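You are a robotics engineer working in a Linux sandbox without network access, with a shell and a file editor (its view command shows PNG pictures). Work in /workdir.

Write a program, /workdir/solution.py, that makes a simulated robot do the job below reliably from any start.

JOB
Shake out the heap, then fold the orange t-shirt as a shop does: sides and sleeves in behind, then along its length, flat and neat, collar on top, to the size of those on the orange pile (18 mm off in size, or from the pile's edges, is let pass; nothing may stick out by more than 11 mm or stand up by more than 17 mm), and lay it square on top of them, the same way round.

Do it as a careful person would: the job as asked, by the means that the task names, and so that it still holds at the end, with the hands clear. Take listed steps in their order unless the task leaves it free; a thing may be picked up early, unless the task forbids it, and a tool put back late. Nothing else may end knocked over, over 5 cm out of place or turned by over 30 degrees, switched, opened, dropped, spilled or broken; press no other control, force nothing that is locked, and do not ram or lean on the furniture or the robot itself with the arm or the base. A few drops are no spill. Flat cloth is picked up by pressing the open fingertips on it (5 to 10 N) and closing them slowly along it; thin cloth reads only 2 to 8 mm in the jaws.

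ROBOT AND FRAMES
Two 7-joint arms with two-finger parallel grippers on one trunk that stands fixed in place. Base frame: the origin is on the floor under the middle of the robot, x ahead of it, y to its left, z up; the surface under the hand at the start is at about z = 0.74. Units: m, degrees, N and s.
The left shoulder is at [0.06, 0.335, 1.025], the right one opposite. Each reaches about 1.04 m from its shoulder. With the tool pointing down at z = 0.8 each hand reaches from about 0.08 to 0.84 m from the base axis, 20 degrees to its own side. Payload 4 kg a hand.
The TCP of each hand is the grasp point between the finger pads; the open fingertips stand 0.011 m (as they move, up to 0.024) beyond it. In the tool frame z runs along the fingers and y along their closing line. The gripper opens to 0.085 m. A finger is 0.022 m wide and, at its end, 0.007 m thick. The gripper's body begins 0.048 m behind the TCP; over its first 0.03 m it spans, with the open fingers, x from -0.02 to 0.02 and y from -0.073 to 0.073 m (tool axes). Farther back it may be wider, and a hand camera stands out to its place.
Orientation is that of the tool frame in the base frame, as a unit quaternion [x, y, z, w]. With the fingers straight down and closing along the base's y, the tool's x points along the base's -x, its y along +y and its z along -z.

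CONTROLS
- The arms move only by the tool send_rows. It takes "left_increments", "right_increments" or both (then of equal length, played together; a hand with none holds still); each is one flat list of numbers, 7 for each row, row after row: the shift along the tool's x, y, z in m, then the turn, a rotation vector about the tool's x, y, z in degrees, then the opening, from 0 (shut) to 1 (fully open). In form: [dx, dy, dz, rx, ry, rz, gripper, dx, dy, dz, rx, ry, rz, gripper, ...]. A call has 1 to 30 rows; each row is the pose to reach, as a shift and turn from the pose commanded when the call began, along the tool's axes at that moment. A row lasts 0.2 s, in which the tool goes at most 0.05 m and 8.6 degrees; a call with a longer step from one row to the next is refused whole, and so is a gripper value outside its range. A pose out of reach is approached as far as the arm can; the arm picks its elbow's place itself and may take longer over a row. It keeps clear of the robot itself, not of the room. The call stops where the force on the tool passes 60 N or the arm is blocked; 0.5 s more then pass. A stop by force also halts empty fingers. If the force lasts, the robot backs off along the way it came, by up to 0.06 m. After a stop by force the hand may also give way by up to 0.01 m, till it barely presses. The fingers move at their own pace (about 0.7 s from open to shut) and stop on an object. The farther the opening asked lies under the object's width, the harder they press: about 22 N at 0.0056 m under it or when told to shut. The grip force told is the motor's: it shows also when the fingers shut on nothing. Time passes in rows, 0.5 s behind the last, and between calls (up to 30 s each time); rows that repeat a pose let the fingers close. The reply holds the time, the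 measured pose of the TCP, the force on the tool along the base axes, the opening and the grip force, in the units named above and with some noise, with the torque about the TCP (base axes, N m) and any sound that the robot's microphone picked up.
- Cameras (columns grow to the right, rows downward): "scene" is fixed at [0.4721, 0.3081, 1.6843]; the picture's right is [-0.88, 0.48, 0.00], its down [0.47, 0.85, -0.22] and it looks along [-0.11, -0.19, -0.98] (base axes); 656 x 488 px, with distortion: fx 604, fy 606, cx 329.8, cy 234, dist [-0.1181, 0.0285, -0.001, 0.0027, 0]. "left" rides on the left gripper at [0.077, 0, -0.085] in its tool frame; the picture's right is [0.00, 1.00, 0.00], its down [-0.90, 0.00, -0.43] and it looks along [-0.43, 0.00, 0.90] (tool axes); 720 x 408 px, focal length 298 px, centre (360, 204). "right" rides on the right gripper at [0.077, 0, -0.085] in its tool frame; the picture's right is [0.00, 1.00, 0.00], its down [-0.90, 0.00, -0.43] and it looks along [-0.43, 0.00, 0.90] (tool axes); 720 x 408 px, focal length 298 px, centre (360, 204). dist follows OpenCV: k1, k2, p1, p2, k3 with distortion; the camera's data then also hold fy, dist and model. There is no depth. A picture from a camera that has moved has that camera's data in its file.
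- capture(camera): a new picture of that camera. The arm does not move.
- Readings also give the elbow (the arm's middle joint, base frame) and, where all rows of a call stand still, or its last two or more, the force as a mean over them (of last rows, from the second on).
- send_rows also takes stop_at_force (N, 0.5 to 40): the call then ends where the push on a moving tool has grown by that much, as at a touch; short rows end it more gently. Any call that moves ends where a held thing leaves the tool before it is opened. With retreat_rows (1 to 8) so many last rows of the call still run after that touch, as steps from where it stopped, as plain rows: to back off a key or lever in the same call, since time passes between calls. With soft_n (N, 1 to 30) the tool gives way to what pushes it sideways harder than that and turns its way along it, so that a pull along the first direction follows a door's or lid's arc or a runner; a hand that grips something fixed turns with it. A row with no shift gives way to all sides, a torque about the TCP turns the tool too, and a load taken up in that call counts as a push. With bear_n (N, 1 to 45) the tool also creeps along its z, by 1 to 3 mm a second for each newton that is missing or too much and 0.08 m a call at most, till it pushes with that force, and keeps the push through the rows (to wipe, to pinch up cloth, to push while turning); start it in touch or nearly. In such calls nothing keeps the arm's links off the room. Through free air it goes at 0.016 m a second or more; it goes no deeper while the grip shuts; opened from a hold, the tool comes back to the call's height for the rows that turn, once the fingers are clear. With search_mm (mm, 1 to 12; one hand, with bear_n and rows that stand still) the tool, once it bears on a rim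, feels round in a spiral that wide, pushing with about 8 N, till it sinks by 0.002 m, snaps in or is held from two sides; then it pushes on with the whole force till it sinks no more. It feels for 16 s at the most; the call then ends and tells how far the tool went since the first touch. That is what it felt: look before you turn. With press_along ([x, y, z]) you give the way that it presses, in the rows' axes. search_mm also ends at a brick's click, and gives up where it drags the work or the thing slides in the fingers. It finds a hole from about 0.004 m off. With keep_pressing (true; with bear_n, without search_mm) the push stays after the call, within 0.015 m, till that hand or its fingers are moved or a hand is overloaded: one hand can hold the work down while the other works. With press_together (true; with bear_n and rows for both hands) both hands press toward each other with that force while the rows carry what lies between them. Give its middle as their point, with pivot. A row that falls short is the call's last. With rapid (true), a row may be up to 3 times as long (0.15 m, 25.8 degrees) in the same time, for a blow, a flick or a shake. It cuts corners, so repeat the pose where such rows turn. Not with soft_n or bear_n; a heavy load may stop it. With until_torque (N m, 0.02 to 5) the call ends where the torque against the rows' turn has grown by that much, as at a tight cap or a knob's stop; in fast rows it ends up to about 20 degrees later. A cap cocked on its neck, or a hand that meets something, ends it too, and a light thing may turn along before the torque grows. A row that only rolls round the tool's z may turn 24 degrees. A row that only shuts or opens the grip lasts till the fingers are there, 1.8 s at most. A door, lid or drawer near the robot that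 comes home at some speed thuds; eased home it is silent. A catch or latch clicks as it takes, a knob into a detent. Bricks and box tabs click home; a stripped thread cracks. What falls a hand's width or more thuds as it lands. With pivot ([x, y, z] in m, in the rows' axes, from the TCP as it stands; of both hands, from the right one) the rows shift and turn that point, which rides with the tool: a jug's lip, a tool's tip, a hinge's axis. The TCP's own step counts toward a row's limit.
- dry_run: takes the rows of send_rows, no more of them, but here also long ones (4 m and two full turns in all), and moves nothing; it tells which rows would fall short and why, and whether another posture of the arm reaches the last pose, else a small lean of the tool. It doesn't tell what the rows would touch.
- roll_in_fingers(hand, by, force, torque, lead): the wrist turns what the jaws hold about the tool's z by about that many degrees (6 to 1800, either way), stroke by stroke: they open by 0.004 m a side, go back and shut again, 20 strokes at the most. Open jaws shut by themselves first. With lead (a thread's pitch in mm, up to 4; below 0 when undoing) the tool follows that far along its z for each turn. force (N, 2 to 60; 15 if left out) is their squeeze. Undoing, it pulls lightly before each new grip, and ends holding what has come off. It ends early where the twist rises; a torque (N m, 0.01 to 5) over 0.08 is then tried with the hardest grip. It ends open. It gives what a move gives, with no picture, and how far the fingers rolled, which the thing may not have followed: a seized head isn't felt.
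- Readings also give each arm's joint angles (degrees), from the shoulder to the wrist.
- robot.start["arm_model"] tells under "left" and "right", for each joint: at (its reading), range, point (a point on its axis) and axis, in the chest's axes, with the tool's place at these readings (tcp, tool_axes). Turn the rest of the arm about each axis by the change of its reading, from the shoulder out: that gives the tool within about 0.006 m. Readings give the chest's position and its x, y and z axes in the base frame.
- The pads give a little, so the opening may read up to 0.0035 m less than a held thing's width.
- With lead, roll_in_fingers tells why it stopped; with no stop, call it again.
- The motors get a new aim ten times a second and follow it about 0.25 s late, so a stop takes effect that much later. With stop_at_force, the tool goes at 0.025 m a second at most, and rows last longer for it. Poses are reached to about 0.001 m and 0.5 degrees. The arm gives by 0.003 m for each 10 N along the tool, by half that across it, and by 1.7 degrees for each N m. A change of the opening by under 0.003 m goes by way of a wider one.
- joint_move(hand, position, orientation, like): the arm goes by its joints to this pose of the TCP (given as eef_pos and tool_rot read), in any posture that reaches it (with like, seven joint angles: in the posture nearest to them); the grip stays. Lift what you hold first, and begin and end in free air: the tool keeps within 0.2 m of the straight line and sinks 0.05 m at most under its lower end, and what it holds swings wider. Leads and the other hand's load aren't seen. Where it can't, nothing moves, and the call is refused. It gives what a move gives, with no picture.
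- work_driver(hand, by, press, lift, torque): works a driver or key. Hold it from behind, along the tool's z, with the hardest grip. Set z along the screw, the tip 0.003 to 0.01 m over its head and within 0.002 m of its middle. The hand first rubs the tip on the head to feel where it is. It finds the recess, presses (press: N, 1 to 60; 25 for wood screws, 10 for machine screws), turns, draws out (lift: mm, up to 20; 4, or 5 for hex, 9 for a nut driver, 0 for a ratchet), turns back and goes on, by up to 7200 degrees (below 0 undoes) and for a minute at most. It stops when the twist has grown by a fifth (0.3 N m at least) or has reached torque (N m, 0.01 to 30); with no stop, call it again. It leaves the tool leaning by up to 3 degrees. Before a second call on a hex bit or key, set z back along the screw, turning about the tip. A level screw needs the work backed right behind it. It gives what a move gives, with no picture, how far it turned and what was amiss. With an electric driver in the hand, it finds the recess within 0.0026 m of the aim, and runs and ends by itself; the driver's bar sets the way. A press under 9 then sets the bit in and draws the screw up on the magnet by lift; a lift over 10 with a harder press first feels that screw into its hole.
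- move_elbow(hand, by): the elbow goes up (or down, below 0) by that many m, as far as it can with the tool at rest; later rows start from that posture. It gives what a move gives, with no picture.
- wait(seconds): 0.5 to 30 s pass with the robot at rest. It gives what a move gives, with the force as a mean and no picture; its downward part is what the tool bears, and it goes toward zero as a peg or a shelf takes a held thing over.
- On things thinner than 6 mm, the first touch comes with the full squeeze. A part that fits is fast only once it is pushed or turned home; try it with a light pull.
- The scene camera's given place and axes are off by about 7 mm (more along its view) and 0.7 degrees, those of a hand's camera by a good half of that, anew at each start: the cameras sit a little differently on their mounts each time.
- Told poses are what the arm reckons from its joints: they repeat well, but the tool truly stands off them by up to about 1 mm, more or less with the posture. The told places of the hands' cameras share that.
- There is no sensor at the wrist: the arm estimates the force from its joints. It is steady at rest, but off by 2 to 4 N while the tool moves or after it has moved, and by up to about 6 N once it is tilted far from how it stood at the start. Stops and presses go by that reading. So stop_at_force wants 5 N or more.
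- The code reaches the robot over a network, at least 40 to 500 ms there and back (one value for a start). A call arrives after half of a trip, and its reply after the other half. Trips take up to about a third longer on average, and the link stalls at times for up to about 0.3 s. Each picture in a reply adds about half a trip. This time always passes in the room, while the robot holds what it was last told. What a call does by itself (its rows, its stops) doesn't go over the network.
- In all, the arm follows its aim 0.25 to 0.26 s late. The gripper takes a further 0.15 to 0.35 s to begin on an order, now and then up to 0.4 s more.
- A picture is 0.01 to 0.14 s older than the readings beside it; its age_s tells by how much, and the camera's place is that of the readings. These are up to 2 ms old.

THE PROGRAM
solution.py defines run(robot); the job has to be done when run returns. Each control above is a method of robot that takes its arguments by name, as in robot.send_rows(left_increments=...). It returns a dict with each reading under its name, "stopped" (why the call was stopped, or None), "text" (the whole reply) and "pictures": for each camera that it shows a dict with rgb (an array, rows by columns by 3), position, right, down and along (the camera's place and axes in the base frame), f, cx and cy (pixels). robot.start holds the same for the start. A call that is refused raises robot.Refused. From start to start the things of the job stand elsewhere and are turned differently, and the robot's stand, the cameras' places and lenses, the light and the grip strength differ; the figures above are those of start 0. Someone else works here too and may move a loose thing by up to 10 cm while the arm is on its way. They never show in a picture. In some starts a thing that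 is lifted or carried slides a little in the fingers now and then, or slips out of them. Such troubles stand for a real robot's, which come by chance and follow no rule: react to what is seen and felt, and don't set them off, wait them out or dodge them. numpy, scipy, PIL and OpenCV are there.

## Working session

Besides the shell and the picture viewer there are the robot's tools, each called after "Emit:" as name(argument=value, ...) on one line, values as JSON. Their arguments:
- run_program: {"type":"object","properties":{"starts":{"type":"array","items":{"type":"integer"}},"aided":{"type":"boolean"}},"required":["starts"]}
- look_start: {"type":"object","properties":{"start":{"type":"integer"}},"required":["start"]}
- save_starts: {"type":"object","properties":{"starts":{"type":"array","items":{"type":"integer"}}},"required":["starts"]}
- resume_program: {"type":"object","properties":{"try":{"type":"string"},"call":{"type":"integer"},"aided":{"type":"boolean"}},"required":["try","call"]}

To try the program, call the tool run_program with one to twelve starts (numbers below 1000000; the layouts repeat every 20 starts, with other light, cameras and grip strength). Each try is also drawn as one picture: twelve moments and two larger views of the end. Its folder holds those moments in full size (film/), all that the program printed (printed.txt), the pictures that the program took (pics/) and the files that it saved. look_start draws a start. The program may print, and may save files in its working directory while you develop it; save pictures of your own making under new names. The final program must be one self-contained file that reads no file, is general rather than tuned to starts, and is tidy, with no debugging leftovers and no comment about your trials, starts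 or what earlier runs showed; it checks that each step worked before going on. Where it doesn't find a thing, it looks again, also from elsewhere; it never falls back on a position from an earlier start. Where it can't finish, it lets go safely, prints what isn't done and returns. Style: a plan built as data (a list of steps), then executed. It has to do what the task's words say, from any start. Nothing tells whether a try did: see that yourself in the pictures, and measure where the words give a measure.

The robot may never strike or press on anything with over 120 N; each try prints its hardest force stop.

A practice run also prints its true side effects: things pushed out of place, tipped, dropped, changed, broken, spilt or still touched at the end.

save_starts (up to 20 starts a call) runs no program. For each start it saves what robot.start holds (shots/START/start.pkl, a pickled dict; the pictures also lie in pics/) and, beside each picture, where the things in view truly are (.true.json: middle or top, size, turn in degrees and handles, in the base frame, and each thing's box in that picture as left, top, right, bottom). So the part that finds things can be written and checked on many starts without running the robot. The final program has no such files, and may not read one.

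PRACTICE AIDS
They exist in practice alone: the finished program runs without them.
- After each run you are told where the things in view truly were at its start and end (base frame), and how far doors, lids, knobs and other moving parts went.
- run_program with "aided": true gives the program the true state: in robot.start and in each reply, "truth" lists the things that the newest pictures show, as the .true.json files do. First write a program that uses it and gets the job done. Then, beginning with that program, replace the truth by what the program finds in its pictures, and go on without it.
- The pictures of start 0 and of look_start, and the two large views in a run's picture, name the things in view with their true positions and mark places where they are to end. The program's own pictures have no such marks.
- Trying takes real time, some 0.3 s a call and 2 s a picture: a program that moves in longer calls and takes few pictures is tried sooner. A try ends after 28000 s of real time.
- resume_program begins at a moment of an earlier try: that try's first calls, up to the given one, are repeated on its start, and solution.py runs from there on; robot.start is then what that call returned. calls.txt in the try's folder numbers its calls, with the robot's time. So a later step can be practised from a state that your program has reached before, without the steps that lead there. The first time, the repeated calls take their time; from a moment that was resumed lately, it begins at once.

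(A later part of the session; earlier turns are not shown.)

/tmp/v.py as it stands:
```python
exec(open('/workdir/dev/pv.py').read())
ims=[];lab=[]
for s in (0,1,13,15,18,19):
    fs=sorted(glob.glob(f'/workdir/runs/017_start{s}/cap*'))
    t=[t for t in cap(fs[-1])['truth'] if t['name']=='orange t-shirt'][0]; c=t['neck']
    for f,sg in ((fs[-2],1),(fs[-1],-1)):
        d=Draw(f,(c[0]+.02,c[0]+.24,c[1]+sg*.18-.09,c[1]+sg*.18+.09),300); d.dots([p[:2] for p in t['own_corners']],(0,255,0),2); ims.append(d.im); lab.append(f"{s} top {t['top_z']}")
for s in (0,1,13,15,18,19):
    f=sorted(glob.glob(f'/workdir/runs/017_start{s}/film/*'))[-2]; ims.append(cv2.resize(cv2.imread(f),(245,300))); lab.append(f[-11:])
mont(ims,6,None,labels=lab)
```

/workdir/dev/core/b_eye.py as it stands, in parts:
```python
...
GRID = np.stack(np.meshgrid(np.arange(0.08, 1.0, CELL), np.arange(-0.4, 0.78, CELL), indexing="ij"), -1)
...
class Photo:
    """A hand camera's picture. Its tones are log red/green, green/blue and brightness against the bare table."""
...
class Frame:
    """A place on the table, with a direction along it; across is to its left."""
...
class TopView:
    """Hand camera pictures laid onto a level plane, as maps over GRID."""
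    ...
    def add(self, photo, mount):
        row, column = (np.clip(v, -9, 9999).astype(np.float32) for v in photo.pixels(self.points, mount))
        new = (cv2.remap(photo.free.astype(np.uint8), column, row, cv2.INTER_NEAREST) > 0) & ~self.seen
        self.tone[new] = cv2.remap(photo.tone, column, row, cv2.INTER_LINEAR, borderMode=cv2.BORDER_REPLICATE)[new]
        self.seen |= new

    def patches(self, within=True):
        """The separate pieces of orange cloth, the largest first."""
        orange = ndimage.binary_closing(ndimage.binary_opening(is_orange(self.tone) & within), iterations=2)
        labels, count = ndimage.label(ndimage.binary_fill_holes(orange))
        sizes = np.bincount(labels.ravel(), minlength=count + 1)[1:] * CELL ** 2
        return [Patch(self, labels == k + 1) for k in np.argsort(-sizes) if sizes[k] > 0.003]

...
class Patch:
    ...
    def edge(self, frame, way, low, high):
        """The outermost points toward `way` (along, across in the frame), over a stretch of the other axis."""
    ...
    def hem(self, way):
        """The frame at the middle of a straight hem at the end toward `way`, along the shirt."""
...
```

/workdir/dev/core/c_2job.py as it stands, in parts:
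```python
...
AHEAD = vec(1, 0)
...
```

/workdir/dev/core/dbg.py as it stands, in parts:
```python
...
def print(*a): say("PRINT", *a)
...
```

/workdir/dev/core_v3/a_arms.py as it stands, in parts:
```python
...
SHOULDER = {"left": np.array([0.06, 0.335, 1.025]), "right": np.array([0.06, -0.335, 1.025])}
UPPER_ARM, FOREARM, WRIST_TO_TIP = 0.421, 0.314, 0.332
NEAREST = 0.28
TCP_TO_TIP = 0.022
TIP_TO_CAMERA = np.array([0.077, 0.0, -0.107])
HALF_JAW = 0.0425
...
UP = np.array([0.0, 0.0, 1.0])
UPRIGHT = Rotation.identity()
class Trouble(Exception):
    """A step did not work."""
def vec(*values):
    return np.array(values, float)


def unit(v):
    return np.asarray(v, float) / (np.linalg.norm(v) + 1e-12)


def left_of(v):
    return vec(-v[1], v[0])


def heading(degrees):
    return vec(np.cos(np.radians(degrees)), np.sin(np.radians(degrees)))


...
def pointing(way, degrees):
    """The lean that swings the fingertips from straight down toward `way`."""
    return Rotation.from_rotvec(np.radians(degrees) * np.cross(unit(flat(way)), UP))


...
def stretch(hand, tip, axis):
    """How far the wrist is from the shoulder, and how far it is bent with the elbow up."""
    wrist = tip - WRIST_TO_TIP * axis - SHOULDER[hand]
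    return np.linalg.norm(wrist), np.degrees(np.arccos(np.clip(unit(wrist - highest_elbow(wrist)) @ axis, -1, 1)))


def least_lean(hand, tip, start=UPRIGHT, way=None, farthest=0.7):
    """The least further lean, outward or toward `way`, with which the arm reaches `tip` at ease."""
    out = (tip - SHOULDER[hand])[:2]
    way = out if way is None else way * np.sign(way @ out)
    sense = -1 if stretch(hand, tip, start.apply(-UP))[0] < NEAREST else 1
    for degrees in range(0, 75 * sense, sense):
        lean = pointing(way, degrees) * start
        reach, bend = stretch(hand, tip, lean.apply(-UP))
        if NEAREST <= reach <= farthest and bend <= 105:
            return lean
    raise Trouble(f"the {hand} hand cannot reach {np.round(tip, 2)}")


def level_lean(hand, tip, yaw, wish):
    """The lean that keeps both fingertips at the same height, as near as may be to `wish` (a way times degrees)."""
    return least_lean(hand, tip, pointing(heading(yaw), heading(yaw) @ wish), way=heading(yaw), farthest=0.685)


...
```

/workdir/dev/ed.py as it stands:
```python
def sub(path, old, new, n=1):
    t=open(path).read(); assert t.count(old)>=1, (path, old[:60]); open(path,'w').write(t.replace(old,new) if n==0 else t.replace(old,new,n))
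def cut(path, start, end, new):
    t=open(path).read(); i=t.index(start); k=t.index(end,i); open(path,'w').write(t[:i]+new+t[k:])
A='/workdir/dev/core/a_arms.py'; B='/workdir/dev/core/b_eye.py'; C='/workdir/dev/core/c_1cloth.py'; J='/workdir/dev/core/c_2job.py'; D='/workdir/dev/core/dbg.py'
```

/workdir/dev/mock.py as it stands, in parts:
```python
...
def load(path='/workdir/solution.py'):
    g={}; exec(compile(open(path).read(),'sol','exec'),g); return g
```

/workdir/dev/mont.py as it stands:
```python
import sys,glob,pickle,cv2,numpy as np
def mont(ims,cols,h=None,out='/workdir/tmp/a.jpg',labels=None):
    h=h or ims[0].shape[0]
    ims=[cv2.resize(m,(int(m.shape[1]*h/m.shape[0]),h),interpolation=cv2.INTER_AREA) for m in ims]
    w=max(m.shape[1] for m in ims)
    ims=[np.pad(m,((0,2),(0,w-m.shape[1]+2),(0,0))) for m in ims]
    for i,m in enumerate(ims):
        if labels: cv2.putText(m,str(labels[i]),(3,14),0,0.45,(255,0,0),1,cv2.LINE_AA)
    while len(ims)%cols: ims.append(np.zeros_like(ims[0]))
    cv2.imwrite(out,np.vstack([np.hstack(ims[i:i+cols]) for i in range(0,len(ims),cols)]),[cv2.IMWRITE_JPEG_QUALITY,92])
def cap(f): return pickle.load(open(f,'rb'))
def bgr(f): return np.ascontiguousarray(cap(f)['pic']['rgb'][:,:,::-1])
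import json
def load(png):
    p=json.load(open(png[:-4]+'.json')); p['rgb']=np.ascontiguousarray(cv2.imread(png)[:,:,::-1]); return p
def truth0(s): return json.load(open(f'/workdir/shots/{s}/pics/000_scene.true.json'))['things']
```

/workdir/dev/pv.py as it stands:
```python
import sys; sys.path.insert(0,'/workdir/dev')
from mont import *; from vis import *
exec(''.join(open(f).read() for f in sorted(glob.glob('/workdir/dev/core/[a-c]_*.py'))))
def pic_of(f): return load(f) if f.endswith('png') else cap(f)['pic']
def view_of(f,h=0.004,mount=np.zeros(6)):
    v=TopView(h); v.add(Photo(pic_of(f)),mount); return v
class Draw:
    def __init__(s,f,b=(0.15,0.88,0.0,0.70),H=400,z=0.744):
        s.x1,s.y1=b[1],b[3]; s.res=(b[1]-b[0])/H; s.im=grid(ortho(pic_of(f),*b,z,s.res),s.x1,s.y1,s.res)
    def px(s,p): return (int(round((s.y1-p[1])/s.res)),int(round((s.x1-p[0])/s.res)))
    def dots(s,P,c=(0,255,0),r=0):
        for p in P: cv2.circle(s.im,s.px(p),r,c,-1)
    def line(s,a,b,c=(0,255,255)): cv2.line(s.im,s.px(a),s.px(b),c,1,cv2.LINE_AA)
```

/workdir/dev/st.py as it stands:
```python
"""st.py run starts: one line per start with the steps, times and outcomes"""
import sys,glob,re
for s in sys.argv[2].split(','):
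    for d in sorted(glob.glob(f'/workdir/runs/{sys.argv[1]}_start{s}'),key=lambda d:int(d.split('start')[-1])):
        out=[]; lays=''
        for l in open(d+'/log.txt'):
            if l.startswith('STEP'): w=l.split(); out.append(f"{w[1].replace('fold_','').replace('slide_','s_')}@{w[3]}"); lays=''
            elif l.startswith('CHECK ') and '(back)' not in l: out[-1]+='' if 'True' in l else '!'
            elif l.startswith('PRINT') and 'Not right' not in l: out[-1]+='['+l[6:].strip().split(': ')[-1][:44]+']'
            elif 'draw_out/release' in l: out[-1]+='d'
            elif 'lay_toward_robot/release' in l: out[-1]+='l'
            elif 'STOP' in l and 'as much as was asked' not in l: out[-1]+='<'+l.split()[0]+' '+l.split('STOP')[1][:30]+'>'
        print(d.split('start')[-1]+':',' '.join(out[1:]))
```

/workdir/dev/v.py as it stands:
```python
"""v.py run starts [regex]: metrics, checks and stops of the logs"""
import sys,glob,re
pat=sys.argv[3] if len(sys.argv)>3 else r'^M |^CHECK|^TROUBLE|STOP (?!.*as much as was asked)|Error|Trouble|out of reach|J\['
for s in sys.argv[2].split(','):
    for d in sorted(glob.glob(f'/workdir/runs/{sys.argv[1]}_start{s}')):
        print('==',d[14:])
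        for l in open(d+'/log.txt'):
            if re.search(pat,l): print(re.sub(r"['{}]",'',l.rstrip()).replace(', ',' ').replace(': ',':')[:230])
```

```bash
cd /workdir/dev; python3 v.py 054 '*' '^M (packet|heights)|CHECK is_(neat|on_pile|behind)' | grep -v back | cut -c1-120
```

```text
== 054_start61
M packet [234 212] out 5 pile [231 209] off [319 227] -10.3 over 336 let 651
M heights [9 23 34 39 40] sure 0.84
CHECK is_neat True
M packet [237 211] out 3 pile [231 209] off [281 2] 0.9 over 286 let 666
CHECK is_behind_pile True
M packet [242 214] out 2 pile [231 209] off [-2 0] -0.2 over 6 let 698
M heights [10 23 32 39 40] sure 0.85
M heights [9 23 32 38 39] sure 0.86
CHECK is_on_pile True
== 054_start62
M packet [239 215] out 10 pile [233 211] off [320 231] -9.5 over 342 let 765
M heights [14 26 40 45 46] sure 0.85
CHECK is_neat True
M packet [238 214] out 7 pile [233 209] off [282 3] 0.1 over 289 let 730
CHECK is_behind_pile True
M packet [246 217] out 5 pile [233 209] off [-5 -2] -2.4 over 11 let 828
M heights [14 26 35 43 44] sure 0.86
M heights [14 26 35 43 44] sure 0.87
CHECK is_on_pile False
M packet [246 216] out 6 pile [233 209] off [-5 0] -2.4 over 11 let 900
M heights [11 24 33 41 42] sure 0.86
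M heights [13 26 36 43 44] sure 0.87
M packet [240 211] out 8 pile [233 209] off [322 229] -10.2 over 345 let 756
M heights [14 27 36 40 52] sure 0.85
M heights [15 28 37 41 41] sure 0.85
CHECK is_neat True
M packet [240 210] out 6 pile [232 211] off [280 3] 0.4 over 286 let 759
CHECK is_behind_pile True
M packet [246 213] out 6 pile [233 211] off [-4 -5] -2.2 over 11 let 779
M heights [11 25 34 39 39] sure 0.86
CHECK is_on_pile True
== 054_start66
M packet [233 216] out 9 pile [232 210] off [313 252] -2.8 over 324 let 707
M heights [12 25 32 34 35] sure 0.75
CHECK is_neat True
M packet [233 214] out 9 pile [230 209] off [280 4] -0.8 over 289 let 702
CHECK is_behind_pile True
M packet [240 216] out 9 pile [230 209] off [-4 -6] -1.6 over 9 let 777
M heights [10 22 28 32 33] sure 0.7
CHECK is_on_pile True
== 054_start67
M packet [236 227] out 3 pile [235 213] off [256 260] -4.7 over 276 let 703
M heights [10 24 35 40 41] sure 0.84
CHECK is_neat True
M packet [238 225] out 3 pile [231 209] off [281 1] 0.2 over 285 let 705
CHECK is_behind_pile True
M packet [246 220] out 4 pile [231 209] off [0 0] 0.7 over 8 let 724
M heights [10 24 30 35 38] sure 0.85
CHECK is_on_pile False
M packet [246 221] out 2 pile [231 209] off [0 1] 0.7 over 6 let 776
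M heights [9 23 29 35 37] sure 0.85
M packet [237 212] out 5 pile [231 209] off [251 247] -4.0 over 262 let 775
M heights [12 29 37 41 43] sure 0.85
CHECK is_neat True
M packet [235 213] out 5 pile [231 209] off [279 1] -2.0 over 287 let 730
CHECK is_behind_pile True
M packet [242 217] out 3 pile [231 209] off [0 -2] -0.2 over 6 let 795
M heights [9 24 32 37 37] sure 0.86
CHECK is_on_pile True
== 054_start70
M packet [232 211] out 3 pile [230 208] off [324 200] -19.4 over 348 let 762
M heights [10 24 34 38 38] sure 0.84
CHECK is_neat True
M packet [233 210] out 2 pile [230 208] off [281 1] 2.0 over 284 let 730
CHECK is_behind_pile True
M packet [239 209] out 2 pile [230 208] off [-3 0] -0.1 over 6 let 791
M heights [10 22 31 37 37] sure 0.86
CHECK is_on_pile True
== 054_start71
M packet [208 171] out 28 pile [231 209] off [92 343] -27.3 over 333 let 0
== 054_start73
M packet [236 217] out 6 pile [228 208] off [283 221] -17.1 over 311 let 700
M heights [15 29 38 42 42] sure 0.84
CHECK is_neat True
M packet [237 214] out 3 pile [234 210] off [282 0] 0.2 over 284 let 639
CHECK is_behind_pile True
M packet [246 215] out 3 pile [233 210] off [-2 -2] -1.2 over 7 let 772
M heights [12 25 34 41 42] sure 0.86
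M heights [13 26 34 40 41] sure 0.87
CHECK is_on_pile True
== 054_start74
M packet [240 222] out 6 pile [238 216] off [203 258] -5.8 over 269 let 774
M heights [14 25 37 44 46] sure 0.84
CHECK is_neat True
M packet [239 218] out 6 pile [234 211] off [281 3] 1.3 over 285 let 798
CHECK is_behind_pile True
M packet [244 222] out 5 pile [233 211] off [2 -2] 0.5 over 9 let 770
M heights [14 24 32 36 36] sure 0.85
CHECK is_on_pile False
M packet [245 222] out 5 pile [233 211] off [2 -2] 0.5 over 9 let 763
M heights [14 25 33 37 38] sure 0.85
M packet [238 224] out 7 pile [233 211] off [200 254] -3.8 over 268 let 737
M heights [14 27 37 42 43] sure 0.86
CHECK is_neat True
M packet [239 220] out 4 pile [233 211] off [283 3] 0.4 over 287 let 783
CHECK is_behind_pile True
M packet [248 229] out 5 pile [234 211] off [2 1] 1.4 over 10 let 805
M heights [15 25 32 35 35] sure 0.87
CHECK is_on_pile True
== 054_start76
M packet [238 215] out 4 pile [233 209] off [275 228] -11.8 over 295 let 726
M heights [15 27 38 44 45] sure 0.84
CHECK is_neat True
M packet [241 215] out 4 pile [234 211] off [283 1] 1.0 over 289 let 766
CHECK is_behind_pile True
M packet [218 198] out 3 pile [234 212] off [0 2] -0.4 over -6 let 659
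M packet [185 216] out 12 pile [234 212] off [114 289] 25.7 over 300 let 466
M packet [185 216] out 12 pile [234 212] off [114 289] 25.7 over 300 let 466
== 054_start77
M packet [234 218] out 4 pile [234 212] off [216 299] 5.5 over 303 let 689
M heights [13 23 33 37 37] sure 0.83
CHECK is_neat True
M packet [234 215] out 5 pile [230 207] off [280 4] 0.5 over 282 let 738
CHECK is_behind_pile True
M packet [214 196] out 4 pile [231 209] off [-1 2] -0.7 over -6 let 622
M packet [198 178] out 24 pile [231 209] off [25 370] 4.6 over 375 let 457
M packet [198 178] out 24 pile [231 209] off [25 370] 4.6 over 375 let 457
M packet [230 218] out 6 pile [231 209] off [215 294] 5.0 over 299 let 609
M heights [9 24 35 45 46] sure 0.8
M heights [9 25 36 45 46] sure 0.82
CHECK is_neat True
M packet [231 217] out 5 pile [231 209] off [282 7] -0.9 over 283 let 703
CHECK is_behind_pile True
M packet [239 220] out 5 pile [231 209] off [-2 -2] 0.1 over 9 let 750
M heights [11 23 32 35 36] sure 0.84
CHECK is_on_pile True
== 054_start78
M packet [235 215] out 6 pile [232 210] off [295 238] -8.7 over 311 let 678
M heights [13 25 37 40 41] sure 0.84
CHECK is_neat True
M packet [236 214] out 6 pile [232 210] off [283 1] 1.5 over 287 let 647
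CHECK is_behind_pile False
M packet [236 214] out 6 pile [232 210] off [283 0] 1.5 over 286 let 671
M packet [236 214] out 6 pile [232 210] off [283 0] 1.5 over 286 let 671
M heights [14 24 36 41 42] sure 0.86
M packet [237 212] out 5 pile [232 210] off [281 -1] 0.3 over 286 let 632
CHECK is_behind_pile False
M packet [237 211] out 5 pile [232 210] off [282 -1] 0.4 over 286 let 641
M packet [237 211] out 5 pile [232 210] off [282 -1] 0.4 over 286 let 641
M heights [13 23 35 37 38] sure 0.85
M packet [238 210] out 6 pile [232 210] off [281 -1] -0.0 over 286 let 648
CHECK is_behind_pile False
M packet [238 210] out 6 pile [232 210] off [281 -1] 0.1 over 286 let 628
== 054_start79
M packet [233 224] out 13 pile [235 212] off [277 241] -8.0 over 285 let 728
M heights [23 32 42 47 48] sure 0.84
CHECK is_neat True
M packet [234 221] out 14 pile [235 212] off [282 3] 0.1 over 293 let 717
CHECK is_behind_pile True
M packet [237 229] out 8 pile [235 212] off [-2 0] 0.6 over 9 let 845
M heights [19 28 35 40 40] sure 0.85
CHECK is_on_pile True
```

```bash
cd /workdir/dev; cat pk.py; cat sq.py | head -40
```

```text
"""pk.py run starts [-l n] : stereo pictures + heights of the stands_up pairs (auto-centred)"""
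exec(open('/workdir/dev/hm.py').read().split("if __name__")[0])
ap=argparse.ArgumentParser(); ap.add_argument('run'); ap.add_argument('starts'); ap.add_argument('-H',type=int,default=300); ap.add_argument('-c',type=int,default=6); ap.add_argument('-l',type=int,default=99); ap.add_argument('-k',default='')
a=ap.parse_args(); ims=[]; lab=[]
for s in a.starts.split(','):
    for d in sorted(glob.glob(f'/workdir/runs/{a.run}_start{s}')):
        fs=sorted(glob.glob(d+'/cap*heights.pkl')); t=open(d+'/log.txt').read(); m=re.findall(r"'mount': (\[[^]]*\])",t)
        mount=np.array(ast.literal_eval(m[-1])) if m else np.array([-0.0045,0.002,0.0024,-0.001,-0.0016,-0.0042]) if s=='15' else np.zeros(6)
        prs=list(zip(fs[::2],fs[1::2]))[-a.l:]
        if a.k: prs=[prs[int(k)] for k in a.k.split(',') if -len(prs)<=int(k)<len(prs)]
        for f1,f2 in prs:
            p1,p2=cap(f1)['pic'],cap(f2)['pic']; z=0.04 if p2['position'][2]>TABLE+0.42 else 0.0; c0=np.array(p2['position'][:2])-(0.04,0.01); b=(c0[0]-.15,c0[0]+.15,c0[1]-.14,c0[1]+.14)
            h,col=relief(p1,p2,b,mount,z0=z,z1=z+0.06); o=ndimage.binary_fill_holes(col[...,2].astype(int)-col[...,0]>55)
            c=cv2.applyColorMap(np.clip((h-z)/0.05*255,0,255).astype(np.uint8),cv2.COLORMAP_TURBO); c[~o]=200
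            for i in range(50): c[-8:,i*4:i*4+4]=cv2.applyColorMap(np.uint8([[i*255//50]]),cv2.COLORMAP_TURBO)[0,0]*(i%10!=0)
            oo=ndimage.binary_erosion(o,iterations=6); print(f1.split('/')[-2],f1.split('/')[-1][:7],'h 10/50/90/99',np.round((np.percentile(h[oo],[10,50,90,99])-z)*1000))
            v=TopView(z+0.014); v.points=np.dstack([*np.meshgrid(np.arange(b[1],b[0],-.001),np.arange(b[3],b[2],-.001),indexing='ij'),np.full(h.shape,TABLE+z+.014)]); r,cc=(x.astype(np.float32) for x in Photo(p2).pixels(v.points,mount))
            ims+=[cv2.remap(p2['rgb'],cc,r,cv2.INTER_CUBIC)[...,::-1].copy(),c]; lab+=[d[14:].replace('_start','s')+' '+f1.split('/')[-1][4:7],'']
mont(ims,min(a.c,len(ims)),a.H,labels=lab)
"""sq.py run starts [regex of the preceding action] : one row per start: first look after each action"""
exec(open('/workdir/dev/pv.py').read())
import re,argparse
ap=argparse.ArgumentParser(); ap.add_argument('run'); ap.add_argument('starts'); ap.add_argument('pat',nargs='?',default='draw_out|lay_toward|lay_flat'); ap.add_argument('-c',type=int,default=10); ap.add_argument('-H',type=int,default=150); ap.add_argument('-b',default='0.18,0.86,0.02,0.68'); ap.add_argument('-f',action='store_true'); ap.add_argument('-z',type=float,default=0.744); ap.add_argument('-l',type=int,default=99); ap.add_argument('-m',action='store_true')
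a=ap.parse_args(); ims=[];lab=[]
for s in a.starts.split(','):
    for d in sorted(glob.glob(f'/workdir/runs/{a.run}_start{s}'),key=lambda d:int(d.split('start')[-1])):
        last=None; row=[]
        for l in open(d+'/log.txt'):
            m=re.search(r"(\w+)/(release|slip_off) |(\w+)/slide/slide ",l)
            if m: last=(m.group(1) or m.group(3)) if m.group(1)!='fold' else re.search(r'(\w+)/fold/',l).group(1)
            m=re.match(r'#(\d+) cap (\d+) ',l)
            if m and last and 'find_folded' not in l:
                if re.search(a.pat,last):
                    f=glob.glob(d+f'/cap_{int(m.group(2)):03d}*')[0]; b=tuple(map(float,a.b.split(','))); D=Draw(f,b,a.H,a.z); im=D.im if a.m else ortho(pic_of(f),*b,a.z,D.res)
                    row.append((im,f"{d.split('start')[-1]} #{m.group(1)} {last.replace('fold_','')[:8]}"))
                last=None
        row=row[-a.l:]
        if not row: continue
        if not a.f: row=row[:a.c]; row+=[(np.zeros_like(row[0][0]),'')]*(a.c-len(row))
        ims+=[r[0] for r in row]; lab+=[r[1] for r in row]
mont(ims,min(a.c,len(ims)),None,labels=lab)
```

```bash
cd /workdir/dev; python3 pk.py 054 61,62,66,67,70,73,74,77,79 -k=-1 -c 6 -H 280
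```

```text
054_start61 cap_048 h 10/50/90/99 [ 7. 22. 31. 39.]
054_start62 cap_094 h 10/50/90/99 [10. 25. 34. 39.]
054_start66 cap_039 h 10/50/90/99 [ 8. 21. 29. 34.]
054_start67 cap_069 h 10/50/90/99 [ 8. 23. 32. 37.]
054_start70 cap_062 h 10/50/90/99 [ 9. 22. 31. 37.]
054_start73 cap_051 h 10/50/90/99 [11. 25. 35. 40.]
054_start74 cap_078 h 10/50/90/99 [13. 24. 32. 35.]
054_start77 cap_068 h 10/50/90/99 [10. 23. 31. 35.]
054_start79 cap_042 h 10/50/90/99 [18. 28. 36. 40.]
```

View /workdir/tmp/a.jpg

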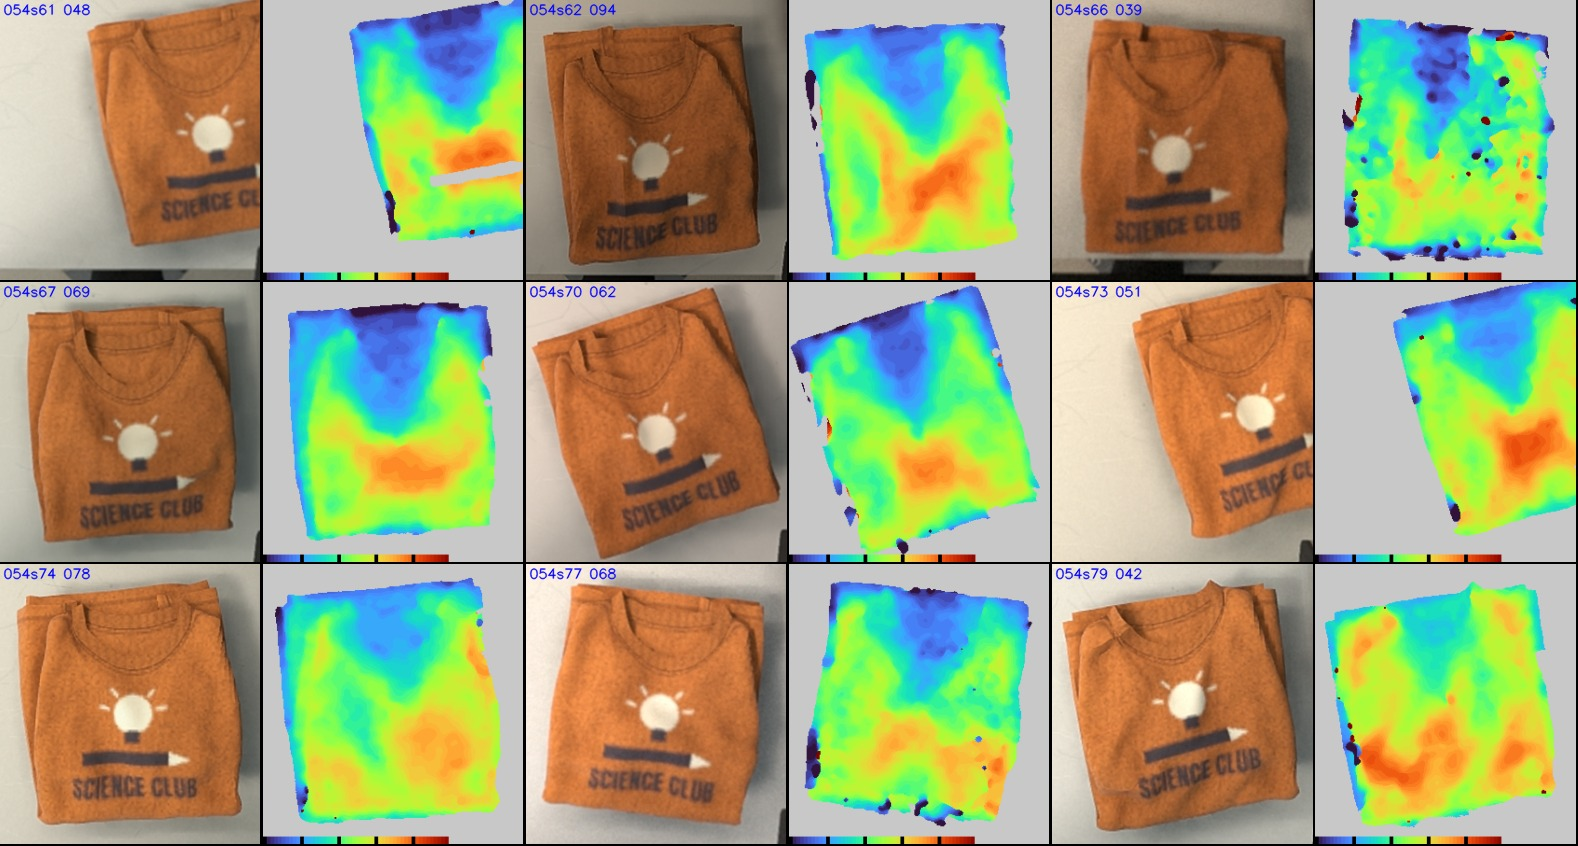

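```bash
cd /workdir/dev; cat > /tmp/t.py <<'E'
import sys; sys.path.insert(0,'/workdir/dev')
from mock import *
g=load(); globals().update(g)
for tip in ((.17,.42,1.27),(.17,.335,1.27),(.19,.335,1.27),(.21,.335,1.27),(.13,.335,1.2),(.13,.42,1.2),(.17,.46,1.27),(.17,.5,1.27)):
    tip=vec(*tip); out=(tip-SHOULDER['left'])[:2]
    r=[(d,)+tuple(np.round(stretch('left',tip,(pointing(out,d)).apply(-UP)),2)) for d in range(0,75,6)]
    print(tip,' '.join(f'{d}:{a:.2f}/{b:.0f}' for d,a,b in r))
E
python3 /tmp/t.py; grep -h STATE ../runs/054_start78/log.txt | head -2; grep -A4 "STEP lay_flat" ../runs/054_start78/log.txt | cut -c1-200; grep -A12 "STEP lay_flat" ../runs/054_start78/log.txt | tail -12 | cut -c1-200
```

```text
STATE {'tr': 0.275, 'lane': [0.21, 0.32], 'lw': 0.636, 'pile': [0.4046, -0.087], 'pa': [0.9939, 0.1104], 'ps': [0.2326, 0.2131], 'mount': [0.0, 0.0, 0.0, 0.0, 0.0, 0.0]}
STATE {'tr': 0.275, 'lane': [0.21, 0.32], 'lw': 0.636, 'pile': [0.4046, -0.087], 'pa': [0.9939, 0.1104], 'ps': [0.2326, 0.2131], 'mount': [-0.00366, 0.00224, 0.00184, 0.00368, 0.01061, -0.0126]}
STEP lay_flat call 47 t 96
#48 r505 t97 pinch/come_down/ease L[0.527, 0.16, 1.204] w85.1 F3 E[0.2, 0.2, 1.4] 
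#49 r512 t101 nip/pinch/come_down L[0.594, 0.453, 0.772] w38.7 F2 R[0.559, 0.12, 0.773] w38.4 F5 
#50 r533 t104 lay_flat/nip/pinch L[0.594, 0.432, 0.766] w3.2 F9 R[0.563, 0.143, 0.766] w3.2 F10 
#51 r566 t107 succeeds/do/lay_flat L[0.365, 0.419, 1.289] w3.2 F2 R[0.369, 0.127, 1.287] w3.2 F4 
--
STEP lay_flat call 119 t 242
#120 r1519 t244 pinch/come_down/ease L[0.614, 0.427, 1.199] w85.1 F3 E[0.29, 0.3, 1.38] 
#121 r1520 t245 pinch/come_down/ease R[0.47, -0.26, 1.012] w38.4 F2 E[0.17, -0.27, 1.43] 
#122 r1534 t249 nip/pinch/come_down L[0.567, 0.503, 0.774] w38.7 F1 R[0.579, 0.182, 0.775] w38.4 F3 
#123 r1576 t253 lay_flat/nip/pinch L[0.569, 0.485, 0.767] w2.4 F9 R[0.584, 0.204, 0.767] w3.5 F8 
--
STEP lay_flat call 183 t 378
#184 r2841 t380 pinch/come_down/ease L[0.525, 0.16, 1.202] w85.1 F4 E[0.2, 0.2, 1.4] 
#185 r2856 t384 nip/pinch/come_down L[0.59, 0.505, 0.773] w38.7 F3 R[0.611, 0.166, 0.774] w38.4 F4 
#186 r2882 t387 lay_flat/nip/pinch L[0.592, 0.486, 0.766] w2.4 F8 R[0.616, 0.188, 0.767] w2.4 F10 
#187 r2924 t390 succeeds/do/lay_flat L[0.365, 0.423, 1.289] w1.9 F1 R[0.365, 0.119, 1.288] w2.4 F4 
#184 r2841 t380 pinch/come_down/ease L[0.525, 0.16, 1.202] w85.1 F4 E[0.2, 0.2, 1.4] 
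#185 r2856 t384 nip/pinch/come_down L[0.59, 0.505, 0.773] w38.7 F3 R[0.611, 0.166, 0.774] w38.4 F4 
#186 r2882 t387 lay_flat/nip/pinch L[0.592, 0.486, 0.766] w2.4 F8 R[0.616, 0.188, 0.767] w2.4 F10 
#187 r2924 t390 succeeds/do/lay_flat L[0.365, 0.423, 1.289] w1.9 F1 R[0.365, 0.119, 1.288] w2.4 F4 
#188 r2964 t394 succeeds/do/lay_flat L[0.164, 0.418, 1.289] w2.4 F5 R[0.169, 0.12, 1.29] w2.4 F2 
#189 r3077 t401 succeeds/do/lay_flat L[0.761, 0.423, 0.77] w1.9 F4 R[0.754, 0.125, 0.769] w2.4 F3 
#190 r3107 t403 do/lay_flat/release L[0.762, 0.455, 0.858] w38.4 F3 R[0.752, 0.094, 0.858] w38.4 F3 
#191 r3108 t404 look/find_shirt/ease R[0.752, 0.094, 0.858] w38.4 F3 E[0.31, -0.04, 1.21] 
#192 r3112 t407 lay_flat/look/find_shirt L[0.516, 0.326, 1.2] w85.1 F4 R[0.47, -0.26, 1.014] w38.4 F1 
#193 cap 34 left lay_flat/look/find_shirt open 0.91 top 0.763
#194 r3116 t409 lay_flat/look/find_shirt L[0.527, 0.159, 1.204] w85.1 F3 R[0.471, -0.26, 1.012] w38.4 F1 
#195 cap 35 left lay_flat/look/find_shirt open 0.91 top 0.763
```

```bash
cd /workdir/dev; python3 sq.py 054 70,71,76,78,61,62,73,74 -c 13 -H 125
```

```text
(no output)
```

View /workdir/tmp/a.jpg

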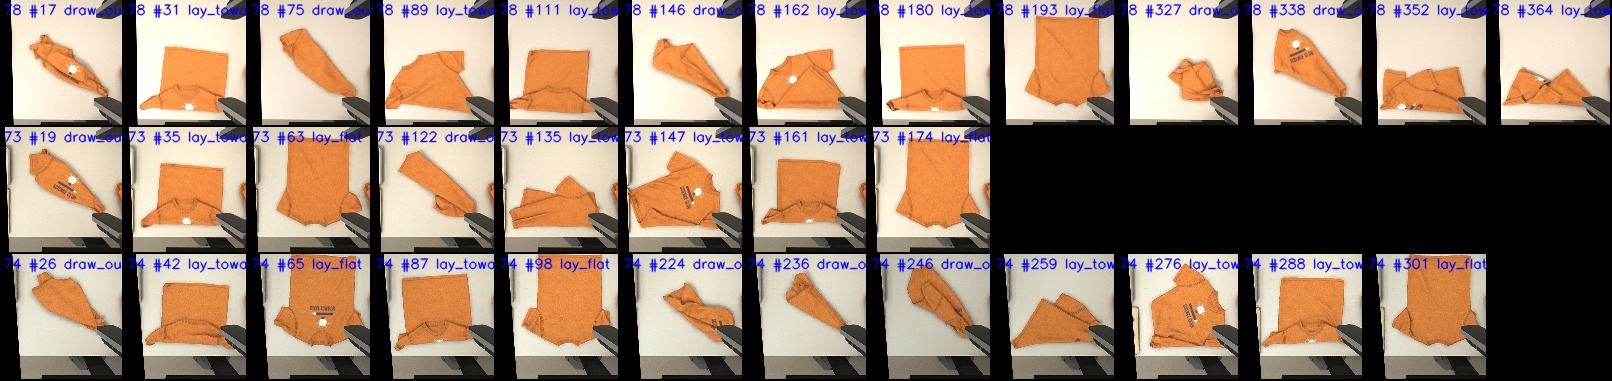

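```bash
cd /workdir/dev; sed -i 's/print(tip/_print(tip/' /tmp/t.py; python3 /tmp/t.py; rm -f log.txt; sed -i 's#/faulty##' ../runs/054_start*/log.txt; python3 st.py 054 70,71,76 | cut -c1-100; python3 sq.py 054 70,71,76,61,62,79 -c 14 -H 120
```

```text
[0.17 0.42 1.27] 0:0.59/124 6:0.58/120 12:0.57/115 18:0.56/110 24:0.55/106 30:0.53/155 36:0.52/155 42:0.50/155 48:0.48/155 54:0.46/155 60:0.44/154 66:0.41/154 72:0.39/152
[0.17  0.335 1.27 ] 0:0.59/125 6:0.58/122 12:0.57/118 18:0.56/113 24:0.55/152 30:0.54/152 36:0.52/153 42:0.50/153 48:0.49/153 54:0.47/153 60:0.45/152 66:0.43/152 72:0.40/151
[0.19  0.335 1.27 ] 0:0.59/124 6:0.58/120 12:0.57/116 18:0.56/111 24:0.55/154 30:0.53/154 36:0.52/154 42:0.50/154 48:0.48/154 54:0.46/154 60:0.44/154 66:0.42/153 72:0.39/152
[0.21  0.335 1.27 ] 0:0.60/123 6:0.59/119 12:0.58/114 18:0.56/110 24:0.55/105 30:0.53/156 36:0.52/156 42:0.50/156 48:0.48/156 54:0.46/156 60:0.43/155 66:0.41/154 72:0.39/153
[0.13  0.335 1.2  ] 0:0.51/117 6:0.51/114 12:0.50/111 18:0.49/136 24:0.48/137 30:0.47/137 36:0.46/138 42:0.45/138 48:0.43/138 54:0.42/138 60:0.40/137 66:0.39/136 72:0.37/135
[0.13 0.42 1.2 ] 0:0.52/114 6:0.51/110 12:0.50/107 18:0.49/103 24:0.48/141 30:0.47/141 36:0.45/141 42:0.44/141 48:0.42/141 54:0.40/140 60:0.38/139 66:0.37/138 72:0.35/136
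[0.17 0.46 1.27] 0:0.60/122 6:0.59/118 12:0.58/113 18:0.56/108 24:0.55/103 30:0.53/98 36:0.51/158 42:0.49/158 48:0.47/158 54:0.45/157 60:0.43/157 66:0.40/156 72:0.38/154
[0.17 0.5  1.27] 0:0.61/121 6:0.60/116 12:0.58/111 18:0.57/106 24:0.55/100 30:0.53/94 36:0.51/89 42:0.49/161 48:0.47/161 54:0.45/160 60:0.42/160 66:0.39/159 72:0.37/157
70: shake_out@9dlllll lay_flat@100 turn_face_down@112 s_left@112 right@120 s_aslant@128 left@142[inj
71: shake_out@9dll lay_flat@69 turn_face_down@82l s_left@118 right@124 s_aslant@131 left@145 s_strai
76: shake_out@9dll lay_flat@62 turn_face_down@75l s_left@109 right@116 s_aslant@124 left@137 s_straiTraceback (most recent call last):
  File "/workdir/dev/sq.py", line 11, in <module>
    if m: last=(m.group(1) or m.group(3)) if m.group(1)!='fold' else re.search(r'(\w+)/fold/',l).group(1)
                                                                     ^^^^^^^^^^^^^^^^^^^^^^^^^^^^^^^^^
AttributeError: 'NoneType' object has no attribute 'group'
```

View /workdir/tmp/a.jpg

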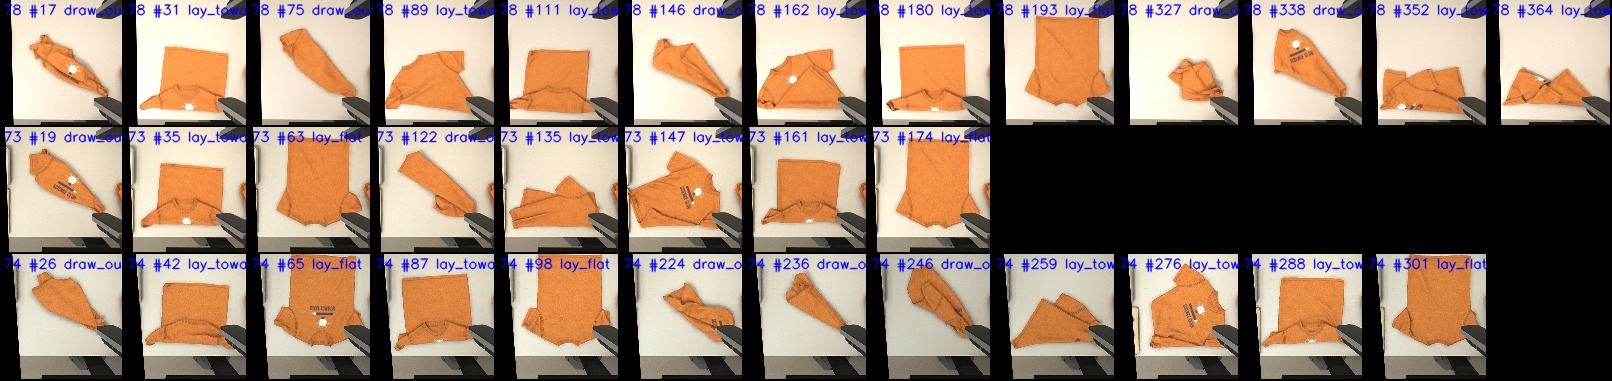

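```bash
cd /workdir/dev; python3 - <<'E'
from ed import *
cut(A,"def least_lean(","def level_lean(",'''def least_lean(hand, tip, start=UPRIGHT, way=None, farthest=0.7, most_bend=114):
    """The least further lean, outward or toward `way`, with which the arm reaches `tip` at ease, or else the easiest."""
    out = (tip - SHOULDER[hand])[:2]
    way = out if way is None else way * np.sign(way @ out)
    sense = -1 if stretch(hand, tip, start.apply(-UP))[0] < NEAREST else 1
    choices = {}
    for degrees in range(0, 75 * sense, sense):
        lean = pointing(way, degrees) * start
        reach, bend = stretch(hand, tip, lean.apply(-UP))
        if NEAREST <= reach <= farthest and bend <= most_bend:
            choices[bend] = lean
            if bend <= EASY_BEND:
                break
    if not choices:
        raise Trouble(f"the {hand} hand cannot reach {np.round(tip, 2)}")
    return choices[min(choices)]


''')
sub(A,"way=heading(yaw), farthest=0.685)","heading(yaw), 0.685, EASY_BEND)")
sub(A,"NEAREST = 0.28\n","NEAREST = 0.28\nEASY_BEND = 105\n")
sub('sq.py',"""else re.search(r'(\\w+)/fold/',l).group(1)""","""else 'fold'""")
E
python3 sq.py 054 70,71,76,61,62,79 -c 14 -H 120
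```

```text
(no output)
```

View /workdir/tmp/a.jpg

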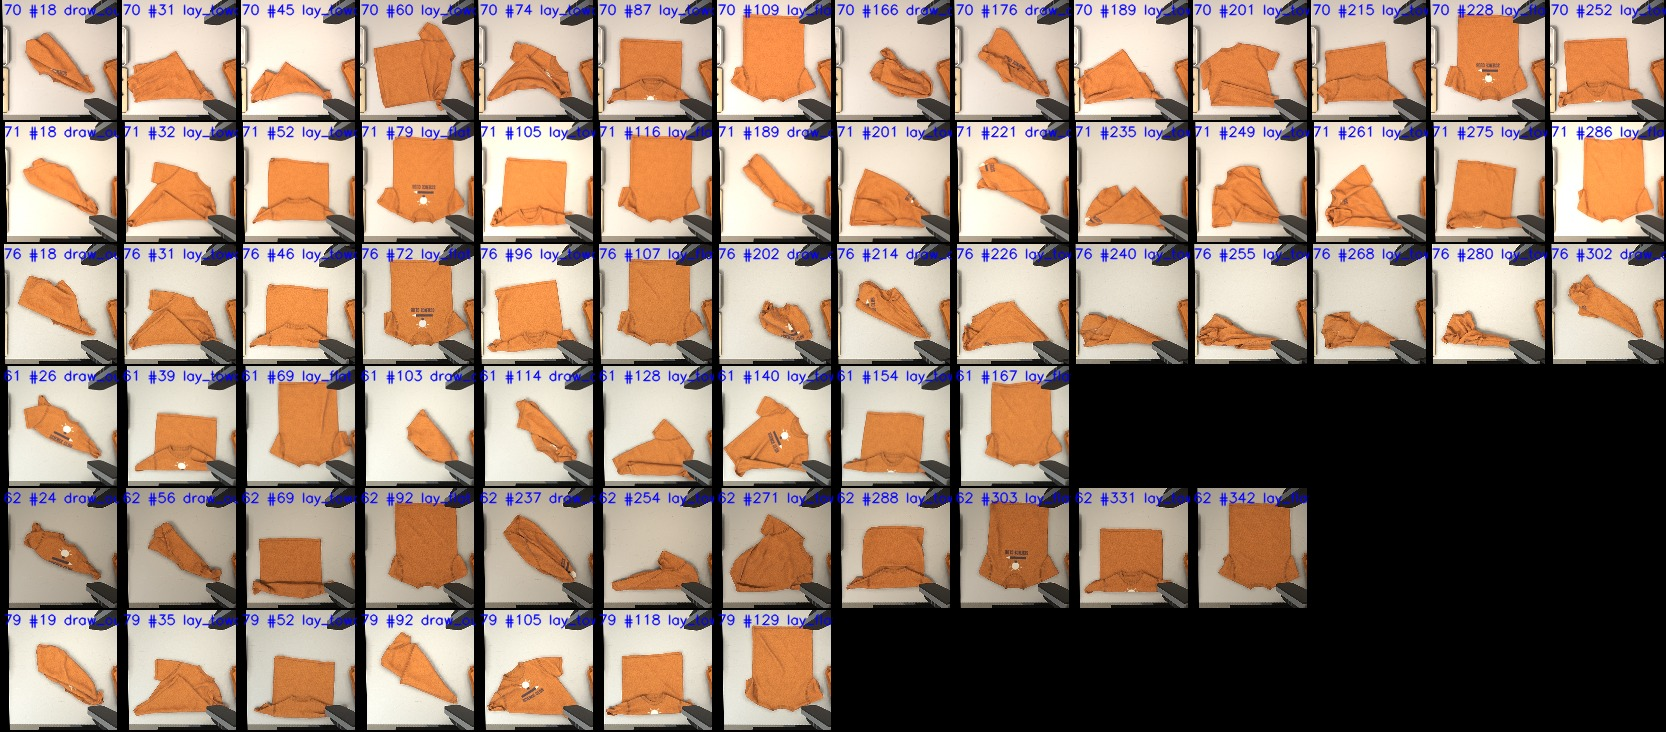

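```bash
cd /workdir/dev; cat pv.py | head -70; awk '/^#28[3-9] |^#29[0-8] /,/^#29[0-8] /' ../runs/054_start71/log.txt | cut -c1-200 | head -40
```

```text
import sys; sys.path.insert(0,'/workdir/dev')
from mont import *; from vis import *
exec(''.join(open(f).read() for f in sorted(glob.glob('/workdir/dev/core/[a-c]_*.py'))))
def pic_of(f): return load(f) if f.endswith('png') else cap(f)['pic']
def view_of(f,h=0.004,mount=np.zeros(6)):
    v=TopView(h); v.add(Photo(pic_of(f)),mount); return v
class Draw:
    def __init__(s,f,b=(0.15,0.88,0.0,0.70),H=400,z=0.744):
        s.x1,s.y1=b[1],b[3]; s.res=(b[1]-b[0])/H; s.im=grid(ortho(pic_of(f),*b,z,s.res),s.x1,s.y1,s.res)
    def px(s,p): return (int(round((s.y1-p[1])/s.res)),int(round((s.x1-p[0])/s.res)))
    def dots(s,P,c=(0,255,0),r=0):
        for p in P: cv2.circle(s.im,s.px(p),r,c,-1)
    def line(s,a,b,c=(0,255,255)): cv2.line(s.im,s.px(a),s.px(b),c,1,cv2.LINE_AA)
#283 r4927 t685 lay_flat/release L[0.761, 0.48, 0.858] w38.6 F2 R[0.751, 0.139, 0.859] w38.2 F1 
#284 r4928 t687 look/find_shirt/ease R[0.751, 0.139, 0.859] w38.2 F1 E[0.29, -0.03, 1.2] 
#285 r4930 t690 look/find_shirt L[0.518, 0.36, 1.199] w85.0 F2 R[0.47, -0.26, 1.012] w38.2 F1 
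#286 cap 53 left lay_flat/look/find_shirt open 0.88 top 0.763
#287 r4933 t692 look/find_shirt L[0.526, 0.196, 1.202] w85.0 F2 R[0.469, -0.26, 1.011] w38.2 F1 
#288 cap 54 left lay_flat/look/find_shirt open 0.88 top 0.763
M lay_flat {'o': [758, 311], 'b': 1.5, 'L': 466, 'let': 0, 1: [164, 170, 170, 203, 105, 221], -1: [164, 169, 172, 197, 150, 209], 'hem': [-5, 2, -8]}
CHECK is_flat False 
PRINT Not right yet: lay the shirt flat.
#289 r4937 t696 take_stock/let_go L[0.527, 0.194, 1.202] w37.8 F2 R[0.469, -0.26, 1.011] w38.2 F1 
#290 r4939 t700 take_stock/let_go L[0.451, 0.521, 1.061] w37.8 F2 R[0.47, -0.26, 1.012] w38.2 F1 
#291 r4940 t701 find_pile/find_folded/ease L[0.45, 0.52, 1.061] w37.8 F1 E[0.16, 0.42, 1.42] 
#292 r4943 t704 find_pile/find_folded L[0.374, 0.01, 1.077] w85.0 F2 R[0.47, -0.26, 1.012] w38.2 F1 
#293 cap 55 left take_stock/find_pile/find_folded open 0.88 top 0.763
#294 r4945 t705 look/find_shirt/ease L[0.374, 0.01, 1.077] w85.0 F3 E[0.16, 0.29, 1.43] 
#295 r4948 t708 look/find_shirt L[0.517, 0.36, 1.198] w85.0 F2 R[0.47, -0.26, 1.012] w38.2 F2 
#296 cap 56 left take_stock/look/find_shirt open 0.88 top 0.763
#297 r4950 t710 look/find_shirt L[0.527, 0.194, 1.201] w85.0 F2 R[0.47, -0.26, 1.012] w38.2 F1 
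#298 cap 57 left take_stock/look/find_shirt open 0.88 top 0.763
```

```bash
cd /workdir/dev; cat > /tmp/t.py <<'E'
exec(open('/workdir/dev/pv.py').read())
ims=[]
mount=np.array(eval(re.findall(r"'mount': (\[[^]]*\])",open('/workdir/runs/054_start71/log.txt').read())[-1])) if (re:=__import__('re')) else 0
for a,b in ((53,54),(56,57)):
    fs=[glob.glob(f'/workdir/runs/054_start71/cap_{k:03d}*')[0] for k in (a,b)]
    v=TopView(0.004)
    for f in fs: v.add(Photo(pic_of(f)),mount)
    p=v.patches(GRID[...,1]>0.07)[0]; D=Draw(fs[0],H=480); D.dots(p.outline); ims.append(D.im)
    way=AHEAD; corners=[p.tip(way+s*left_of(way)) for s in (1,-1)]; fr=Frame(np.mean(corners,axis=0),left_of(unit(corners[0]-corners[1]))); w=np.linalg.norm(corners[0]-corners[1])
    end=p.edge(fr,vec(-1,0),-.45*w,.45*w); sides=np.vstack([p.edge(fr,vec(0,s),.02,.17) for s in (1,-1)])
    print(w,np.ptp(end[:,0]),np.abs(abs(sides[:,1])-w/2).max(),p.hem(AHEAD) is not None)
mont(ims,2,480)
E
python3 /tmp/t.py; grep -h "^M lay_flat\|^M turn_face" ../runs/05[24]_start*/log.txt | sed -E "s/.*'L': ([0-9]+).*/\1/" | sort -n | tr '\n' ' '; echo; grep -A12 "^#298" ../runs/054_start71/log.txt | cut -c1-150
```

```text
0.3180251562376791 0.026563936324772247 0.014137246414767046 False
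0.32205589576966326 0.027759156461356044 0.01316541648676503 False
466 476 476 476 476 477 477 479 479 479 479 479 480 480 480 481 481 481 481 481 481 481 481 482 483 483 483 483 484 484 484 484 484 484 484 484 484 484 485 485 485 485 485 485 486 486 486 486 486 486 486 486 487 487 487 487 487 487 488 488 488 488 490 491 491 494 
#298 cap 57 left take_stock/look/find_shirt open 0.88 top 0.763
CHECK is_flat False (back)
CHECK is_spread False (back)
CHECK sees_shirt True (back)
STEP shake_out call 298 t 710
#299 r4956 t714 pinch/come_down L[0.373, 0.495, 0.773] w37.8 F1 
#300 r4975 t717 nip/pinch L[0.38, 0.478, 0.769] w3.5 F6 
#301 r5002 t721 shake_out/draw_out L[0.578, 0.454, 1.332] w3.1 F5 R[0.47, -0.26, 1.012] w38.2 F1 
#302 r5015 t722 draw_out/shake L[0.578, 0.455, 1.331] w3.1 F6 
#303 r5048 t727 shake_out/draw_out L[0.364, 0.152, 0.793] w3.1 F1 
#304 r5061 t729 draw_out/release L[0.364, 0.183, 0.883] w37.8 F2 
#305 r5064 t730 look/find_shirt/ease L[0.364, 0.183, 0.883] w37.8 F2 E[0.2, 0.33, 1.42] 
#306 r5067 t733 look/find_shirt L[0.519, 0.36, 1.198] w85.0 F2 R[0.47, -0.26, 1.012] w38.2 F1 
```

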